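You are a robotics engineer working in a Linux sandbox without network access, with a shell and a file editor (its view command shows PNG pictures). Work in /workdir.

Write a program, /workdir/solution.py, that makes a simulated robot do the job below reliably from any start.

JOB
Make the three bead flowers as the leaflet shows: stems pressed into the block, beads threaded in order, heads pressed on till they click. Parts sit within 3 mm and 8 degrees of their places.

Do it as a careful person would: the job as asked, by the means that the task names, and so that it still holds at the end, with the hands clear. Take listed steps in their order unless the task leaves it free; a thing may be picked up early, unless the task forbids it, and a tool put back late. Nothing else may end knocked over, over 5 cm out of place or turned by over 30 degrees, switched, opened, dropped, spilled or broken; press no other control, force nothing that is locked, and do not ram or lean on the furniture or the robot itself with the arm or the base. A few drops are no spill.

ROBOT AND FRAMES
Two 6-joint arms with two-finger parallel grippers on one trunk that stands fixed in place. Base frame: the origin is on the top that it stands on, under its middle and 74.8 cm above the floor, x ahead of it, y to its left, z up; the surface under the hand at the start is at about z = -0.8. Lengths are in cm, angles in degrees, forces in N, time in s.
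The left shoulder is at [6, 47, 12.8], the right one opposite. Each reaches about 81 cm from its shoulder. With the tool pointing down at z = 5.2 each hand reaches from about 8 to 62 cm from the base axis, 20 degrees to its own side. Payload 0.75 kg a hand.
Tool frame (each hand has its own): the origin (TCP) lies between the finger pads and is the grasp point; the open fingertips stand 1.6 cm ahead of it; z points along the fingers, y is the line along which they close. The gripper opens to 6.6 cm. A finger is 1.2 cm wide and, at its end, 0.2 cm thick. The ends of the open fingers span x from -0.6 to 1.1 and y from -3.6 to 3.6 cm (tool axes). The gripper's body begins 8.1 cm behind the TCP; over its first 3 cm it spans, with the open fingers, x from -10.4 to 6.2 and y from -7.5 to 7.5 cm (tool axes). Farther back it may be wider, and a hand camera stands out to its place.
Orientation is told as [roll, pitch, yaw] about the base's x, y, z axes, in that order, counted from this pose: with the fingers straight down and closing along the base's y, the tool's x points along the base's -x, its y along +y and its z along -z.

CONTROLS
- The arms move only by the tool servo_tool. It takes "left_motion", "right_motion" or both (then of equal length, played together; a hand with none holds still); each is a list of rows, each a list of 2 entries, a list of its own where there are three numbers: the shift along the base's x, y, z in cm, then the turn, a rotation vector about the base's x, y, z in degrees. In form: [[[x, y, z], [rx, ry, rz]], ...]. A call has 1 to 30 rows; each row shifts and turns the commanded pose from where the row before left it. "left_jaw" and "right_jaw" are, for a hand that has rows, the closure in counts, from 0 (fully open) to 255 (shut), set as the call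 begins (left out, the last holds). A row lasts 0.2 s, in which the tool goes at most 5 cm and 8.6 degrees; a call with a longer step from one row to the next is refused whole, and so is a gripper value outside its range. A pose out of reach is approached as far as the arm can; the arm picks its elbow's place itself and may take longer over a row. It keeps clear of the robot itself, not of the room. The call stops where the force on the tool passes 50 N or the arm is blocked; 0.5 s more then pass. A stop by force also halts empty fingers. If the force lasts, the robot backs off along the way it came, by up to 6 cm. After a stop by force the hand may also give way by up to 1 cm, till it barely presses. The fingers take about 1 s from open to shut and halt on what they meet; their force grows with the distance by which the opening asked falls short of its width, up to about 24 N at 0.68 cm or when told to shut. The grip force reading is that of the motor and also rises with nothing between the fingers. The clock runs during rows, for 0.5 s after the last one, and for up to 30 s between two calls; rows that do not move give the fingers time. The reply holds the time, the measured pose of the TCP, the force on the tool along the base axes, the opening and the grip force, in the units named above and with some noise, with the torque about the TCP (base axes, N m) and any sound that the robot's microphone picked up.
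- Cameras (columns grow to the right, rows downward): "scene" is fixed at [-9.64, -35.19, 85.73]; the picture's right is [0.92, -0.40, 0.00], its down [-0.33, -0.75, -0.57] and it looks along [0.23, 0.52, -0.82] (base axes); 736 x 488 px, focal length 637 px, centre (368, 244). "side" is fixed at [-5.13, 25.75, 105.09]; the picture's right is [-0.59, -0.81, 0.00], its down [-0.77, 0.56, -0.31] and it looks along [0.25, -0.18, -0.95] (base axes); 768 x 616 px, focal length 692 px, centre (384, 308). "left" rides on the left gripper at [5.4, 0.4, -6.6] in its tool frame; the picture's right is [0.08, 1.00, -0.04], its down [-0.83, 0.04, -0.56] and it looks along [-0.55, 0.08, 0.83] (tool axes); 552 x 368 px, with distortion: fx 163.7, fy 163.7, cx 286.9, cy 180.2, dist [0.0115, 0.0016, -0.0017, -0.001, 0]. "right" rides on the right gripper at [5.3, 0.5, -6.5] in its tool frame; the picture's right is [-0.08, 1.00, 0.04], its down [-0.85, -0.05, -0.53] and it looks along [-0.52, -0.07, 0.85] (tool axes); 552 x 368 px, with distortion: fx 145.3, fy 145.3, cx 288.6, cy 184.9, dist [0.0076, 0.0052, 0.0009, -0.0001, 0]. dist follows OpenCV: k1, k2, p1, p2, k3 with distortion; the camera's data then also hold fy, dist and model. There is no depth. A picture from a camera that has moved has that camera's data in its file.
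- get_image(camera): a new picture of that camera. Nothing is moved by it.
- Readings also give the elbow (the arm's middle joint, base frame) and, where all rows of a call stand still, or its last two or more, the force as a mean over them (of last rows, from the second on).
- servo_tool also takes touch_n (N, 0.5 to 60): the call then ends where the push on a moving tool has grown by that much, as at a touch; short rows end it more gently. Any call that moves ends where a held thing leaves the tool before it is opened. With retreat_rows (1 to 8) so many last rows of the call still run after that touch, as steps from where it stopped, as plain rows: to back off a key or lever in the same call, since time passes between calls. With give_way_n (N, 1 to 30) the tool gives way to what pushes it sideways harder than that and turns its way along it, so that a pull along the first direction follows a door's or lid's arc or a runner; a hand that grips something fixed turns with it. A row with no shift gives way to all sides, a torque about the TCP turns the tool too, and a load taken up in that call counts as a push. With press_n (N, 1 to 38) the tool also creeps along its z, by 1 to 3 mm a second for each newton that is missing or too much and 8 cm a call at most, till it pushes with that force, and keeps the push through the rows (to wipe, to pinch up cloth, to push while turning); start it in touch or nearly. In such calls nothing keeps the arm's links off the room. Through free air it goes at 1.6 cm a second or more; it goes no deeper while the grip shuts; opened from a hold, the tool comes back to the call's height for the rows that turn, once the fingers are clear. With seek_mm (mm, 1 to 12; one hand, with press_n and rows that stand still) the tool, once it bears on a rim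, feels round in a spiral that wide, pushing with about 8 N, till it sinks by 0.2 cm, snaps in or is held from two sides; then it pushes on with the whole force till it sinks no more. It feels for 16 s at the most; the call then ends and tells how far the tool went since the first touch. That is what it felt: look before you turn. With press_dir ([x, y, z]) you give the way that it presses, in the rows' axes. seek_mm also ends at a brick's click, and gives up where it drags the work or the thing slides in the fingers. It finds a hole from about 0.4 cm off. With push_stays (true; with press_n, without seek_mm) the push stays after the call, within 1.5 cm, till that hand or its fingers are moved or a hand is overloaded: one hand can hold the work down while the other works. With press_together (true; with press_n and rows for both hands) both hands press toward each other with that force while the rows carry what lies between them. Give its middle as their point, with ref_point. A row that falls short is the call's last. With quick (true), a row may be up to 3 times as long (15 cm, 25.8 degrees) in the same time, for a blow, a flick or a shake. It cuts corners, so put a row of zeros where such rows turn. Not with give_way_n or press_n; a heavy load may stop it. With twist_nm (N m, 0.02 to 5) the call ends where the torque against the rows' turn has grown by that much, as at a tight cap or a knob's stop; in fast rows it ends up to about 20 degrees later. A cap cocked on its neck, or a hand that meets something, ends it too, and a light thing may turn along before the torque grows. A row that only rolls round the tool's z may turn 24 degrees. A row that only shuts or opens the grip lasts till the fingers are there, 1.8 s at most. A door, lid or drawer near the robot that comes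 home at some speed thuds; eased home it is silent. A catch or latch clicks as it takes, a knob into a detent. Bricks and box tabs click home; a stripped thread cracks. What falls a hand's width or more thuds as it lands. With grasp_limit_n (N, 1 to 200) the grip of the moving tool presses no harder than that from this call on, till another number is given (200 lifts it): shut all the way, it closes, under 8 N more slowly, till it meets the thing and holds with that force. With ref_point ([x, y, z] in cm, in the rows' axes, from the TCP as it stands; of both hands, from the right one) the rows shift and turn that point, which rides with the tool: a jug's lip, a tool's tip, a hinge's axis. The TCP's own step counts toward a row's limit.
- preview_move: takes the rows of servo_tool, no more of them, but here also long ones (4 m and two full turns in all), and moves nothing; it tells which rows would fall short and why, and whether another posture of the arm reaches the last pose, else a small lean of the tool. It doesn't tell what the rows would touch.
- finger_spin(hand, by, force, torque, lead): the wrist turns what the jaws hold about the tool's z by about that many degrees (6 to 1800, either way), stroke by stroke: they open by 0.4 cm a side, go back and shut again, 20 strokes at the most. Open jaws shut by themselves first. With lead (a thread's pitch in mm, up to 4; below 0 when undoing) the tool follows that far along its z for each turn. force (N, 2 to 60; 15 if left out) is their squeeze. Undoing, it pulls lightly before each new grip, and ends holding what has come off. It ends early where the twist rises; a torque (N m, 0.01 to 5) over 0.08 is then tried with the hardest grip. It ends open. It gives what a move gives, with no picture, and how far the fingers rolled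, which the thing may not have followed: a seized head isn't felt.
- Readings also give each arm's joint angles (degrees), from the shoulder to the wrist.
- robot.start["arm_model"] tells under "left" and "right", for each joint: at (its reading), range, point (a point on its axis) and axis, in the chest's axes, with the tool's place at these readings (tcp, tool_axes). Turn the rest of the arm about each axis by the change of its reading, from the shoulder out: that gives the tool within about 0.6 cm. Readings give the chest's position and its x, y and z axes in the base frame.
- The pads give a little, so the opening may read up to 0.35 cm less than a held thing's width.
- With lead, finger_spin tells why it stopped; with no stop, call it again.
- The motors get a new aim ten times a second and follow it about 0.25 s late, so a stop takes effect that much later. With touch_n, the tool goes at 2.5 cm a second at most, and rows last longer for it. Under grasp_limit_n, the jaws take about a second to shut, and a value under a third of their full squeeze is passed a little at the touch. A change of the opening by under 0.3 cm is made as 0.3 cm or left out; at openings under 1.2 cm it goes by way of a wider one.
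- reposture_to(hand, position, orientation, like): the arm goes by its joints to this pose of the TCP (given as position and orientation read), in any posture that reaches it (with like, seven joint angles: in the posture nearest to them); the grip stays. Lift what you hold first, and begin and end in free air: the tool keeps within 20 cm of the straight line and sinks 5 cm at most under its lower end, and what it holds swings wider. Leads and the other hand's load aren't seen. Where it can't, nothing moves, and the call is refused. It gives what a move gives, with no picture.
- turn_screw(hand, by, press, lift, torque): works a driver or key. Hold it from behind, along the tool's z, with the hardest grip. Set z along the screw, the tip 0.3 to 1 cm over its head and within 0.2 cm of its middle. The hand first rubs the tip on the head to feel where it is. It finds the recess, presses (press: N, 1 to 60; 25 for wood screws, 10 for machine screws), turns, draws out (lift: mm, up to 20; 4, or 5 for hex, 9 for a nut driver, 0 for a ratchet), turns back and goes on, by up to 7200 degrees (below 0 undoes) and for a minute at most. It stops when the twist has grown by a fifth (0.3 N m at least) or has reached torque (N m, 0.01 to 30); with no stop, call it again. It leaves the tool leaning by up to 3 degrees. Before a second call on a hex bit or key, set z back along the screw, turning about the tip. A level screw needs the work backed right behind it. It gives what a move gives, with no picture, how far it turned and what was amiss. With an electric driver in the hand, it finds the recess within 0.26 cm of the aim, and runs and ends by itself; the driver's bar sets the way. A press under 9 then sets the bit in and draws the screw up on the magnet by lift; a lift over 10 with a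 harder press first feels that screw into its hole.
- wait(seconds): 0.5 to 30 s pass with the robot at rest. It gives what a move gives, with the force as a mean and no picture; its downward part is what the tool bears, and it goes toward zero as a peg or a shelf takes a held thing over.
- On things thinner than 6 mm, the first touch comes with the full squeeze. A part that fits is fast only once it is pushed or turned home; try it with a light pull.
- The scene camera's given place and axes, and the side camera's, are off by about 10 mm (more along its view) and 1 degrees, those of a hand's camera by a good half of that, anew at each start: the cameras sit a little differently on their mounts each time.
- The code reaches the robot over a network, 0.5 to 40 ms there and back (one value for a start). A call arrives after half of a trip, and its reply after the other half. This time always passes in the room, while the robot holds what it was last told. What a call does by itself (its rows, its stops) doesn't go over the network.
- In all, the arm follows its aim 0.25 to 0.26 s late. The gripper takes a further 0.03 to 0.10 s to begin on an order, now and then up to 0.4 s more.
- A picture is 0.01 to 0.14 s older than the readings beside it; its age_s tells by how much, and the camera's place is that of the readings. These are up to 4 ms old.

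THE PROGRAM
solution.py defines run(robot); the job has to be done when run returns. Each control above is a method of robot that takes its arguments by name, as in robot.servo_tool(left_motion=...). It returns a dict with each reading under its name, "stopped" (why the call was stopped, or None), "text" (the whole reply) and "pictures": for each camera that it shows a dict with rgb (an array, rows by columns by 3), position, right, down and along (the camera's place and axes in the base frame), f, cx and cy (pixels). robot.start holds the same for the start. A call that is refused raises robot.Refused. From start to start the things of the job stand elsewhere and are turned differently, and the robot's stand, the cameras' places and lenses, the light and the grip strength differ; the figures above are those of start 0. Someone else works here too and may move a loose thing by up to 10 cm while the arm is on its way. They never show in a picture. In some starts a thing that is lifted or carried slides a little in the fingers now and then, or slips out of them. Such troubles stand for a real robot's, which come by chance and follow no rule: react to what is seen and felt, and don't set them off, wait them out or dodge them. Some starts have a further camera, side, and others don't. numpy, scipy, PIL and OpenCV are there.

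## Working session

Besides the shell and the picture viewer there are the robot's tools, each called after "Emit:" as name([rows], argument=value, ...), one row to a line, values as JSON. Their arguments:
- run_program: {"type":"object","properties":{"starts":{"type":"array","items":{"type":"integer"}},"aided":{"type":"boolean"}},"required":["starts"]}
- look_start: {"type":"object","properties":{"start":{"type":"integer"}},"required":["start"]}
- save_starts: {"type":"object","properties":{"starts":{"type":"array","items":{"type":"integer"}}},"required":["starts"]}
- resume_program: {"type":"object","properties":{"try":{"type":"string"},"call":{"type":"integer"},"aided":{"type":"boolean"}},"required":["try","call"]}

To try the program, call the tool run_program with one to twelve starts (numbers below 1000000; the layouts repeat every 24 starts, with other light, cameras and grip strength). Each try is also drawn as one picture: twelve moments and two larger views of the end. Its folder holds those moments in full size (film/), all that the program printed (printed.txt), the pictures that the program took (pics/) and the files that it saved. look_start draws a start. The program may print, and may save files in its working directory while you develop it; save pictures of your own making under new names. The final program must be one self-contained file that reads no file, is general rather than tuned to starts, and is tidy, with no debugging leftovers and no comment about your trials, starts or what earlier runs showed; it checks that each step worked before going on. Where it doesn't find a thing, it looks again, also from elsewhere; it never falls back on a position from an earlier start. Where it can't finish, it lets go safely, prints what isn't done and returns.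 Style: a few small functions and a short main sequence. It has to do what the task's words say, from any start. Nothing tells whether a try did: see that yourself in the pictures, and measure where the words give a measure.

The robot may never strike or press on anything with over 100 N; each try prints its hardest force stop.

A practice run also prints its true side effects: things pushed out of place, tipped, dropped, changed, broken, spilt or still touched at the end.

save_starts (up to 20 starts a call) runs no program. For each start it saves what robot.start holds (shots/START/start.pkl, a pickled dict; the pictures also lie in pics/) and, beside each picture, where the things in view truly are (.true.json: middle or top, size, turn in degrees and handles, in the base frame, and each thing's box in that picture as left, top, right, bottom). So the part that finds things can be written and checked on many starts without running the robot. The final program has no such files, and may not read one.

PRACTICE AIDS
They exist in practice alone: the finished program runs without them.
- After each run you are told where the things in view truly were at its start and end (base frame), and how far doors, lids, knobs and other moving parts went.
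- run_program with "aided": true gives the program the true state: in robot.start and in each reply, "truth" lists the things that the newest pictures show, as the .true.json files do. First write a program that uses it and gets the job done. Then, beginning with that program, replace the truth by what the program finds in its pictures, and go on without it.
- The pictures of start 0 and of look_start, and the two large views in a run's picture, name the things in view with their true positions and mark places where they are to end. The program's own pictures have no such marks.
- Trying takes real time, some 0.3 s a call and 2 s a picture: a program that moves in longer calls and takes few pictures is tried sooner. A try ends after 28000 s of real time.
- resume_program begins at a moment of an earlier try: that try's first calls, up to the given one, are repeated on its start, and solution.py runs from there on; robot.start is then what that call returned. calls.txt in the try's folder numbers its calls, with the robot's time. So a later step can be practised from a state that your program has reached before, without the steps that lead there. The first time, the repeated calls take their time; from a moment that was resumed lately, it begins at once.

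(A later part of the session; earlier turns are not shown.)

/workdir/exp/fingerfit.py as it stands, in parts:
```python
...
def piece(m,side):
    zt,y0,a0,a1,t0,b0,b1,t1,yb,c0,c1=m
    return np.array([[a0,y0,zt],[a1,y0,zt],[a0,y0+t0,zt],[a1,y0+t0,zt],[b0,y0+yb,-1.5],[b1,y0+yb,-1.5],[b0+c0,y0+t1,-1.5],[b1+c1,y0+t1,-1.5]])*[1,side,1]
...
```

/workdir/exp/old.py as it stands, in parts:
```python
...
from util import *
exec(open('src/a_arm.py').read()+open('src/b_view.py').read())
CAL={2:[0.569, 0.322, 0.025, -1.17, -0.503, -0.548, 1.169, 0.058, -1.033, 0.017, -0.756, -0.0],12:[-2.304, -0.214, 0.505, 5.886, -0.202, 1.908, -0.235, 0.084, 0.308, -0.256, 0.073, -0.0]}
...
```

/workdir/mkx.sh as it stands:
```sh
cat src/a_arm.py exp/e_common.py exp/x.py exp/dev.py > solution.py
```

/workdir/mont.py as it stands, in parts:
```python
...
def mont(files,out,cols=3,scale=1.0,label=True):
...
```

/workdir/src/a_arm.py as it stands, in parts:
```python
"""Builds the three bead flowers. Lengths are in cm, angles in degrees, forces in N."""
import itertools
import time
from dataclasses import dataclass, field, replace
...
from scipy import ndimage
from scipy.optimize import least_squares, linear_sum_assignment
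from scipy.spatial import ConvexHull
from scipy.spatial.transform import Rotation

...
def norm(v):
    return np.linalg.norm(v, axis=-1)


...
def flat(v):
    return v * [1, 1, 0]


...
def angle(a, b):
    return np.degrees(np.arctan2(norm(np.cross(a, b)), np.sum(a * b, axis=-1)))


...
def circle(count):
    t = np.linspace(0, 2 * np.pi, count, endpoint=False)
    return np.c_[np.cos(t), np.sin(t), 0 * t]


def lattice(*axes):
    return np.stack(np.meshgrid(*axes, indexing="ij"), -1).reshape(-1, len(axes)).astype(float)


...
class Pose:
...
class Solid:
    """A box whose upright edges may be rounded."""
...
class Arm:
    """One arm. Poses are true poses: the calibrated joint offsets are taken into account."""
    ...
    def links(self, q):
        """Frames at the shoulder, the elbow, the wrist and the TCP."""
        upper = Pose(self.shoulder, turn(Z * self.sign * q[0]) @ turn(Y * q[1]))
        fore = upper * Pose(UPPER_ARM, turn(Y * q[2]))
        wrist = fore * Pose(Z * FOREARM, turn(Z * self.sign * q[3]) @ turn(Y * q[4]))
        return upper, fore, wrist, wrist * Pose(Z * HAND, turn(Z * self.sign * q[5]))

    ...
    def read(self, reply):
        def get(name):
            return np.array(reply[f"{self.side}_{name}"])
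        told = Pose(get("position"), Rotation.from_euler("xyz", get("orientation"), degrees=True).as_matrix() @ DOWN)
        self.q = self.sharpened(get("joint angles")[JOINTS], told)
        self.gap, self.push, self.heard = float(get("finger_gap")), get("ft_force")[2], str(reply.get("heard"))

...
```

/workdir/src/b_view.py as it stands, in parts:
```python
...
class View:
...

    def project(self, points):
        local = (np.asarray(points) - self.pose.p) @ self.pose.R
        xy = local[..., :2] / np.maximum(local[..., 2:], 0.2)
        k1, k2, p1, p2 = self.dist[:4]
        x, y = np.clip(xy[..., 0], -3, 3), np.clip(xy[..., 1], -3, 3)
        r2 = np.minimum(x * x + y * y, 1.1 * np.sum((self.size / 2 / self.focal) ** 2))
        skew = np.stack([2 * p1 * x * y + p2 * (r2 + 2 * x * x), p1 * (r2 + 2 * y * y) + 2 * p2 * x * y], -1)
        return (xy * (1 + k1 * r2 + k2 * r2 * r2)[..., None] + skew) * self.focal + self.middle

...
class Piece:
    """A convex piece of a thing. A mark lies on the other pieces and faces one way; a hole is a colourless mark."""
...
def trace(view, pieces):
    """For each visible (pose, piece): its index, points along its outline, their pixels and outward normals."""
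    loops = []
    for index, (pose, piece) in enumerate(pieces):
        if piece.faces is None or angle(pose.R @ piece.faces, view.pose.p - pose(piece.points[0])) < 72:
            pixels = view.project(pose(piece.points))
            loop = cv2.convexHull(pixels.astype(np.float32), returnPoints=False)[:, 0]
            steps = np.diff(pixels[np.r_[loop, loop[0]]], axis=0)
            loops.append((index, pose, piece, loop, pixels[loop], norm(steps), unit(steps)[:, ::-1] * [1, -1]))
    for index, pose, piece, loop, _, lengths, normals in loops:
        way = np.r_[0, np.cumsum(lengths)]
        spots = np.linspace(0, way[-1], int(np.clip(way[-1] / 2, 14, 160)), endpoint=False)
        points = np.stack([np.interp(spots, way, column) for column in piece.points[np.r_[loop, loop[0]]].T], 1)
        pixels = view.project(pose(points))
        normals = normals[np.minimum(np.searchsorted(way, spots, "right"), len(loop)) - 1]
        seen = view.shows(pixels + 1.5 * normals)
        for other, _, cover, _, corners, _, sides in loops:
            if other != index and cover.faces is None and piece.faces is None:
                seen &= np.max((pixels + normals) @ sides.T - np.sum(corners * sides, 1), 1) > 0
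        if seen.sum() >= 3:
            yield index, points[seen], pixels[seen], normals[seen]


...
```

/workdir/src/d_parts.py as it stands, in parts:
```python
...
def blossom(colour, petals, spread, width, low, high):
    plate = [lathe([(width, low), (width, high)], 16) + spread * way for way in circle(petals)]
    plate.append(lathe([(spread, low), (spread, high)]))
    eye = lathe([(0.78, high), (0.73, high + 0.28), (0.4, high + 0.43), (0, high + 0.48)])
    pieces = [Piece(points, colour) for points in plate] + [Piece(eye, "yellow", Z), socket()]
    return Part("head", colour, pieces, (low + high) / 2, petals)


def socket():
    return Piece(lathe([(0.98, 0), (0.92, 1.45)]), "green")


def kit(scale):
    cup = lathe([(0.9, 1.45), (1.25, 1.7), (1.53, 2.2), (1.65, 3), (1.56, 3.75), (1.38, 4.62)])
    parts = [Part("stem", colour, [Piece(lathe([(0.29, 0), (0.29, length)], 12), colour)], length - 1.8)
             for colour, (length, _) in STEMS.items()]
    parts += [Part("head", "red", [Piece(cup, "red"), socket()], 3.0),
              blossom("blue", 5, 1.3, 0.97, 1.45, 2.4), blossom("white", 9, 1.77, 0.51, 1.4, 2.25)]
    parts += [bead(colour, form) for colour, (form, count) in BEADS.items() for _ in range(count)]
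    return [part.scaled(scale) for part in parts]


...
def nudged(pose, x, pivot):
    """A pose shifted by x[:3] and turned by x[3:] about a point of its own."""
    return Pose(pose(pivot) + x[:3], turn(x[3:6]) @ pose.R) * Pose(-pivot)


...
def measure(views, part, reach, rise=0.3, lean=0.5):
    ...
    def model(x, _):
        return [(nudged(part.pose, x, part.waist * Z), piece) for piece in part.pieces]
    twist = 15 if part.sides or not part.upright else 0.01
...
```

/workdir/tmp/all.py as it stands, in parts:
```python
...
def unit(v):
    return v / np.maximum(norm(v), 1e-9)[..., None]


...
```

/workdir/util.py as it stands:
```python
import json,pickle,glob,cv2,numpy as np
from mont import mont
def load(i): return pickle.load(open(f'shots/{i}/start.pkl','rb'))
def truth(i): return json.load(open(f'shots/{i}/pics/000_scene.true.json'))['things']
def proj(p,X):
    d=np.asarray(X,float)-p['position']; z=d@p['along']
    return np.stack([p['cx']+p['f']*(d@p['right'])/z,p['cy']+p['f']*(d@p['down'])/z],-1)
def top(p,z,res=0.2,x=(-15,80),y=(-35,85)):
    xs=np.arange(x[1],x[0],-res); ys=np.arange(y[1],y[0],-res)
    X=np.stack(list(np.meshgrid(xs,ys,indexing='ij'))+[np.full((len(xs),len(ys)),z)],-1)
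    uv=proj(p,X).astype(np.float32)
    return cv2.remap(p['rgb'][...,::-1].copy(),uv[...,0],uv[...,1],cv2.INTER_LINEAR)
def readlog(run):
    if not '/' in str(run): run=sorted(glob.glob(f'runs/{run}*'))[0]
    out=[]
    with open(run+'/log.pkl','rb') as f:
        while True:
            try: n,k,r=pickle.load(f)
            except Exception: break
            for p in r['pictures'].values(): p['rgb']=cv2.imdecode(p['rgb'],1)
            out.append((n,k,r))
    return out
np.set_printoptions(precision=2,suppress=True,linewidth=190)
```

View /workdir/tmp/a.png

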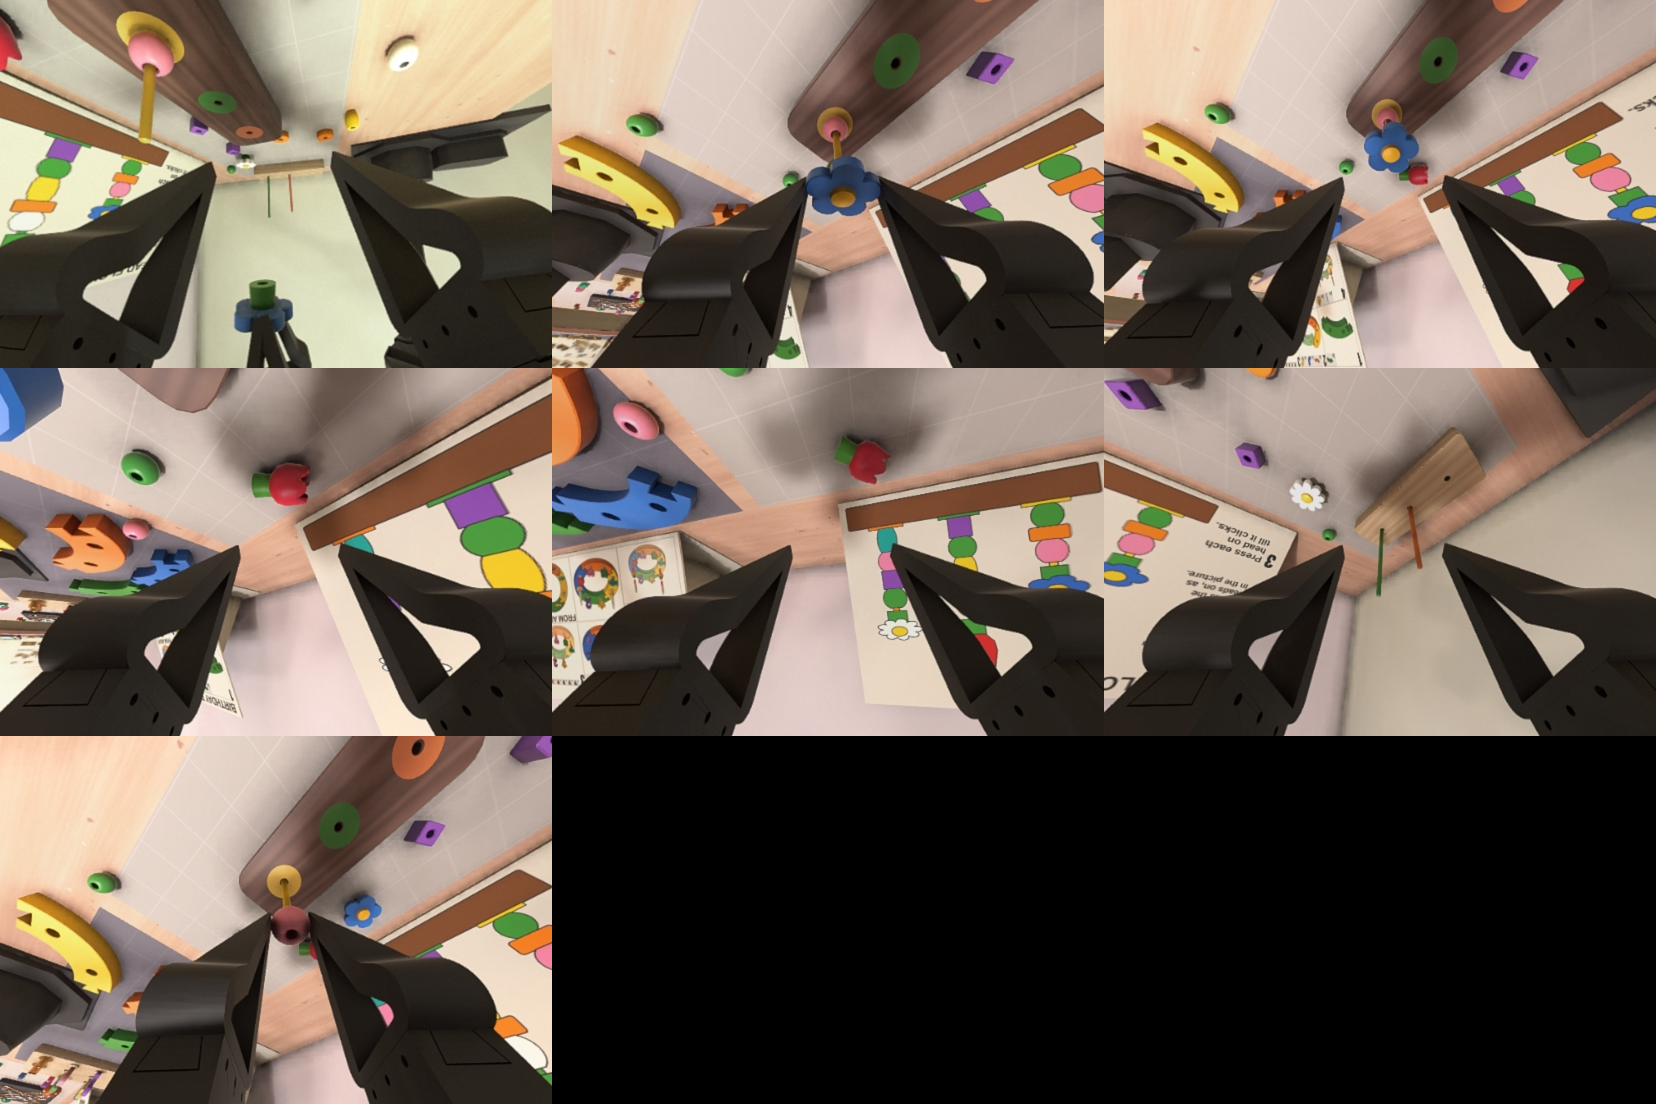

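```bash
cd /workdir && export OMP_NUM_THREADS=1 OPENBLAS_NUM_THREADS=1 && python - <<'E'
import re
p='src/b_view.py';s=open(p).read()
s=s.replace('''    """For each visible (pose, piece): its index, points along its outline, their pixels and outward normals."""''','''    """For each visible (pose, piece): its index, points along its outline, their pixels and outward normals.

    Later pieces hide earlier ones, and pieces of one colour merge.
    """''')
s=s.replace('''            if other != index and cover.faces is None and piece.faces is None:''','''            merged = other < index and piece.faces is None and piece.colour == cover.colour
            if cover.faces is None and (other > index or merged):''')
s=s.replace('''    def project(self, points):''','''    def in_hand(self):
        """The same view in the tool's frame."""
        view = copy.copy(self)
        view.pose = self.arm.mount
        return view

    def project(self, points):''')
open(p,'w').write(s)
p='src/a_arm.py';s=open(p).read()
s=s.replace('import itertools\n','import copy\nimport itertools\n').replace('from scipy.optimize import least_squares, linear_sum_assignment\nfrom scipy.spatial import ConvexHull\n','')
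s=s.replace('''    return np.degrees(np.arctan2(norm(np.cross(a, b)), np.sum(a * b, axis=-1)))''','''    return np.degrees(np.arctan2(max((a @ a) * (b @ b) - (a @ b) ** 2, 0) ** 0.5, a @ b))''')
open(p,'w').write(s)
p='src/d_parts.py';s=open(p).read()
s=s.replace('''[Piece(points, colour) for points in plate] + [Piece(eye, "yellow", Z), socket()]''','''[socket()] + [Piece(points, colour) for points in plate] + [Piece(eye, "yellow", Z)]''')
s=s.replace('[Piece(cup, "red"), socket()]','[socket(), Piece(cup, "red")]').replace('length - 1.8','length - 2')
s=s.replace('''        return [(nudged(part.pose, x, part.waist * Z), piece) for piece in part.pieces]''','''        return list(itertools.product([nudged(part.pose, x, part.waist * Z)], part.pieces))''')
open(p,'w').write(s)
E
cat > src/g_plan.py <<'E'


# ---------------------------------------------------------------- free space

# Balls (x, y, z, radius) that cover the links, the hand and one finger.
UPPER_ARM_BALLS = np.array([[0, 0, 18, 3], [0, 0, 24, 3], [0, 0, 30, 4.5], [6, -2.5, 30, 3.5], [6, 2.5, 30, 3.5]])
FOREARM_BALLS = lattice([0], [0], np.arange(4, 30, 3.6), [3.5])
HAND_BALLS = np.r_[lattice([-1.9, 0.8], np.linspace(-5.7, 5.7, 5), [-8.6], [2.4]), lattice([0], [0], [-13, -16.5, -20], [4]),
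                   [[6, 0.4, -7.4, 1.7], [4.5, 0, -10.5, 1.8], [-8.7, 0, -11.5, 3.7], [-5, 0, -14, 2.8]]]
FINGER_BALLS = np.array([[0.3 + side * spread, y, z, radius] for side in (-1, 1) for spread, y, z, radius in
                         [(0.3, 0.1, 1.3, 0.3), (0.4, 0.3, 0.3, 0.45), (0.6, 0.6, -1.2, 0.75),
                          (1.1, 1.2, -3.2, 1.5), (1.4, 1.3, -5.5, 1.7)]])
TRUNK = [Solid(Pose(Z * 50), np.array([3.5, 3.5, 50]), 3.5), Solid(Pose(Z * 1.5), np.array([5.5, 5.5, 3]), 5.5)]


def arm_base(arm):
    foot = flat(arm.shoulder)
    return [Solid(Pose(foot - 6 * X), np.array([16.5, 10.3, 1.5])), Solid(Pose(foot), np.array([8.5, 8.5, 3]), 8.5),
            Solid(Pose(foot), np.array([6, 6, 17]), 6)]


def balls(arm, q, gap, load=None):
    """Middles and radii of balls that cover an arm and the part that it holds."""
    upper, fore, _, tool = arm.links(q)
    finger = FINGER_BALLS + [0, gap / 2, 0, 0]
    groups = [(upper, UPPER_ARM_BALLS), (fore, FOREARM_BALLS), (tool, np.r_[HAND_BALLS, finger, finger * [1, -1, 1, 1]])]
    if load:
        heights = np.arange(min(load.radius, load.height / 2), load.height, 1.5)
        groups.append((tool * load.pose, lattice([0], [0], heights, [load.radius])))
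    return np.concatenate([frame(group[:, :3]) for frame, group in groups]), np.concatenate([g[:, 3] for _, g in groups])
E
cat > tmp/p2.py <<'E'
exec(open('exp/off.py').read())
st=load(0)
class Rb: start=st
A=[Arm(Rb,s) for s in('left','right')]
ims=[]
for c in('scene','side'):
    p=st['pictures'][c];im=cv2.resize(np.clip(p['rgb'][...,::-1]**.6*9.5,0,255).astype(np.uint8),None,fx=1.4,fy=1.4,interpolation=cv2.INTER_CUBIC)
    for s in TRUNK+arm_base(A[0])+arm_base(A[1]):
        P=s.points;P[:,2]=np.clip(P[:,2],-.8,60)
        cv2.polylines(im,[cv2.convexHull((1.4*proj(p,P)).astype(np.int32))],True,(0,0,255))
    for a in A:
        for m,r in zip(*balls(a,a.joints,6.6)):
            cv2.circle(im,tuple((1.4*proj(p,m)).astype(int).tolist()),int(1.4*r*p['f']/((m-p['position'])@p['along'])),(0,160,0))
    ims.append(im)
cv2.imwrite('tmp/a.png',np.concatenate([ims[0][:,:1030],ims[1][:,:1030]]))
E
python tmp/p2.py
```

```text
(no output)
```

View /workdir/tmp/a.png

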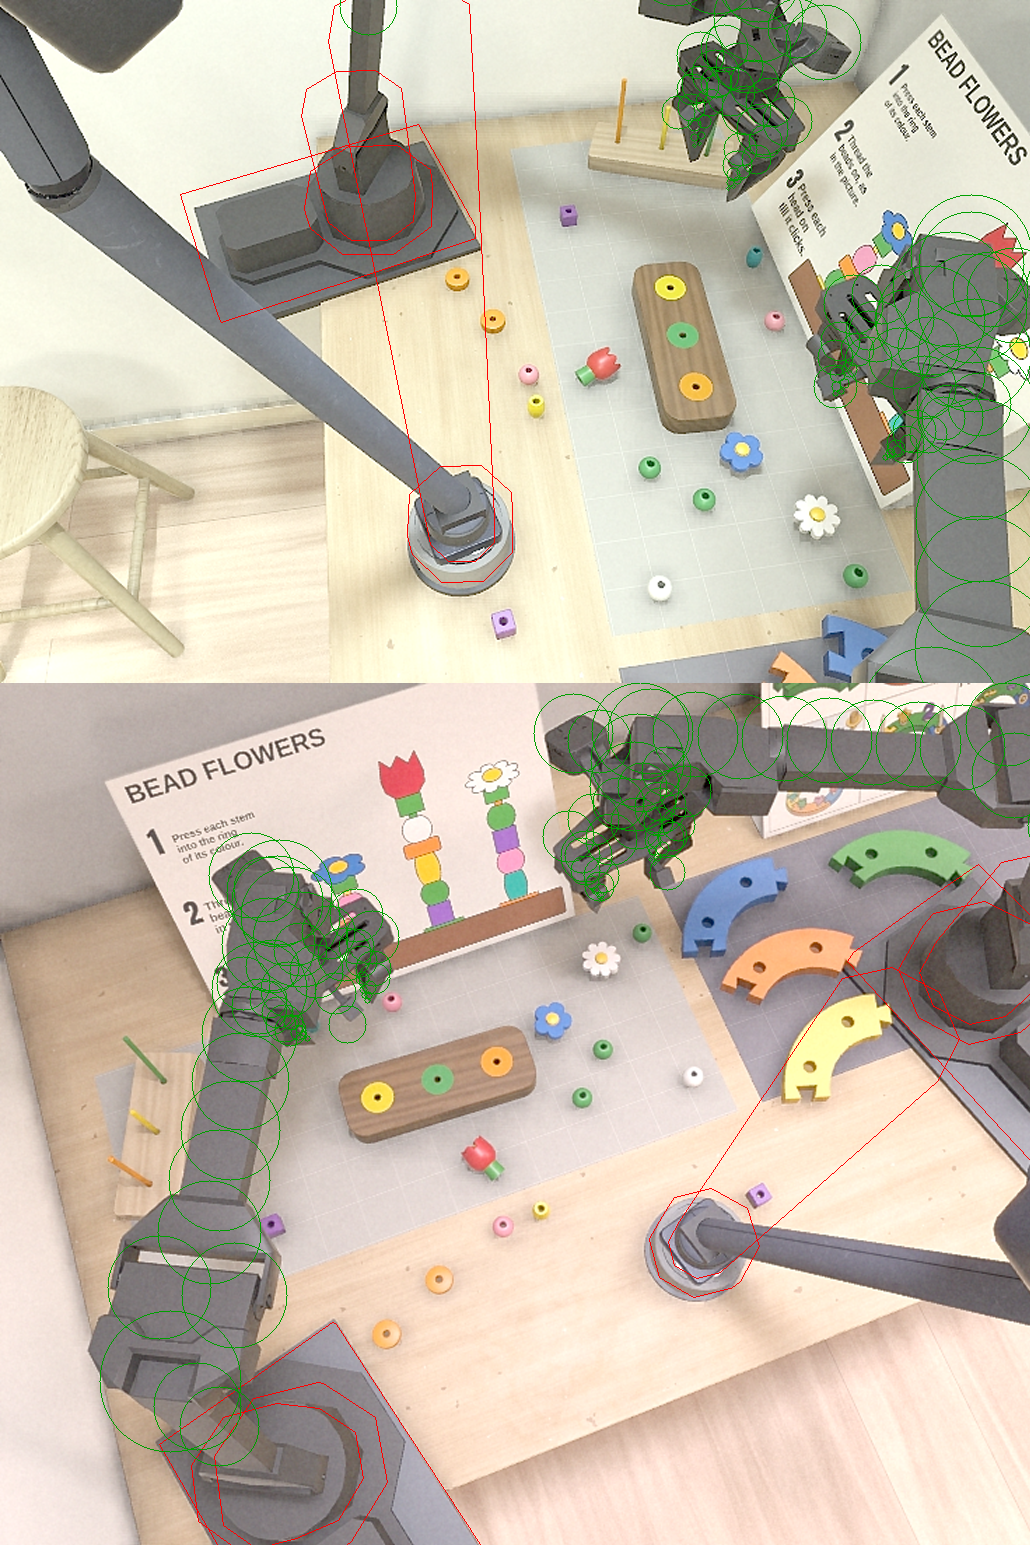

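```bash
cd /workdir && export OMP_NUM_THREADS=1 OPENBLAS_NUM_THREADS=1 && cat > tmp/p2.py <<'E'
exec(open('exp/off.py').read())
st=load(0)
def ray(p,u,v): return unit(np.array(p['along'])+(u-p['cx'])/p['f']*np.array(p['right'])+(v-p['cy'])/p['f']*np.array(p['down']))
a,b=st['pictures']['scene'],st['pictures']['side']
n=np.cross(ray(b,712/1.4,(1228-683)/1.4),ray(b,1025/1.4,(1297-683)/1.4))
for u,v in (57,185),(452,497):
    r=ray(a,u/1.4,v/1.4);print(a['position']+r*((np.array(b['position'])-a['position'])@n)/(r@n))
mont([load(i)['pictures']['scene']['rgb'][...,::-1] for i in range(12,24)],'tmp/a.png',4,.6)
print([np.round(load(i)['pictures']['scene']['position']).tolist() for i in range(24)])
E
python tmp/p2.py
```

```text
[-17.05  -0.07  56.37]
[-0.77 -0.58  9.94]
[[-10.0, -35.0, 86.0], [46.0, -44.0, 78.0], [-11.0, -27.0, 89.0], [-10.0, -56.0, 88.0], [-15.0, -58.0, 82.0], [-10.0, -52.0, 89.0], [-9.0, -19.0, 85.0], [-34.0, -77.0, 80.0], [-19.0, -39.0, 94.0], [-6.0, -68.0, 84.0], [-49.0, -43.0, 83.0], [-10.0, -44.0, 100.0], [-2.0, -56.0, 99.0], [-5.0, -70.0, 84.0], [-19.0, -36.0, 85.0], [-25.0, -29.0, 61.0], [-43.0, -76.0, 105.0], [-14.0, -41.0, 102.0], [-31.0, -52.0, 87.0], [-49.0, -50.0, 81.0], [-11.0, -32.0, 78.0], [-56.0, -41.0, 73.0], [-29.0, -65.0, 118.0], [-31.0, -43.0, 91.0]]
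```

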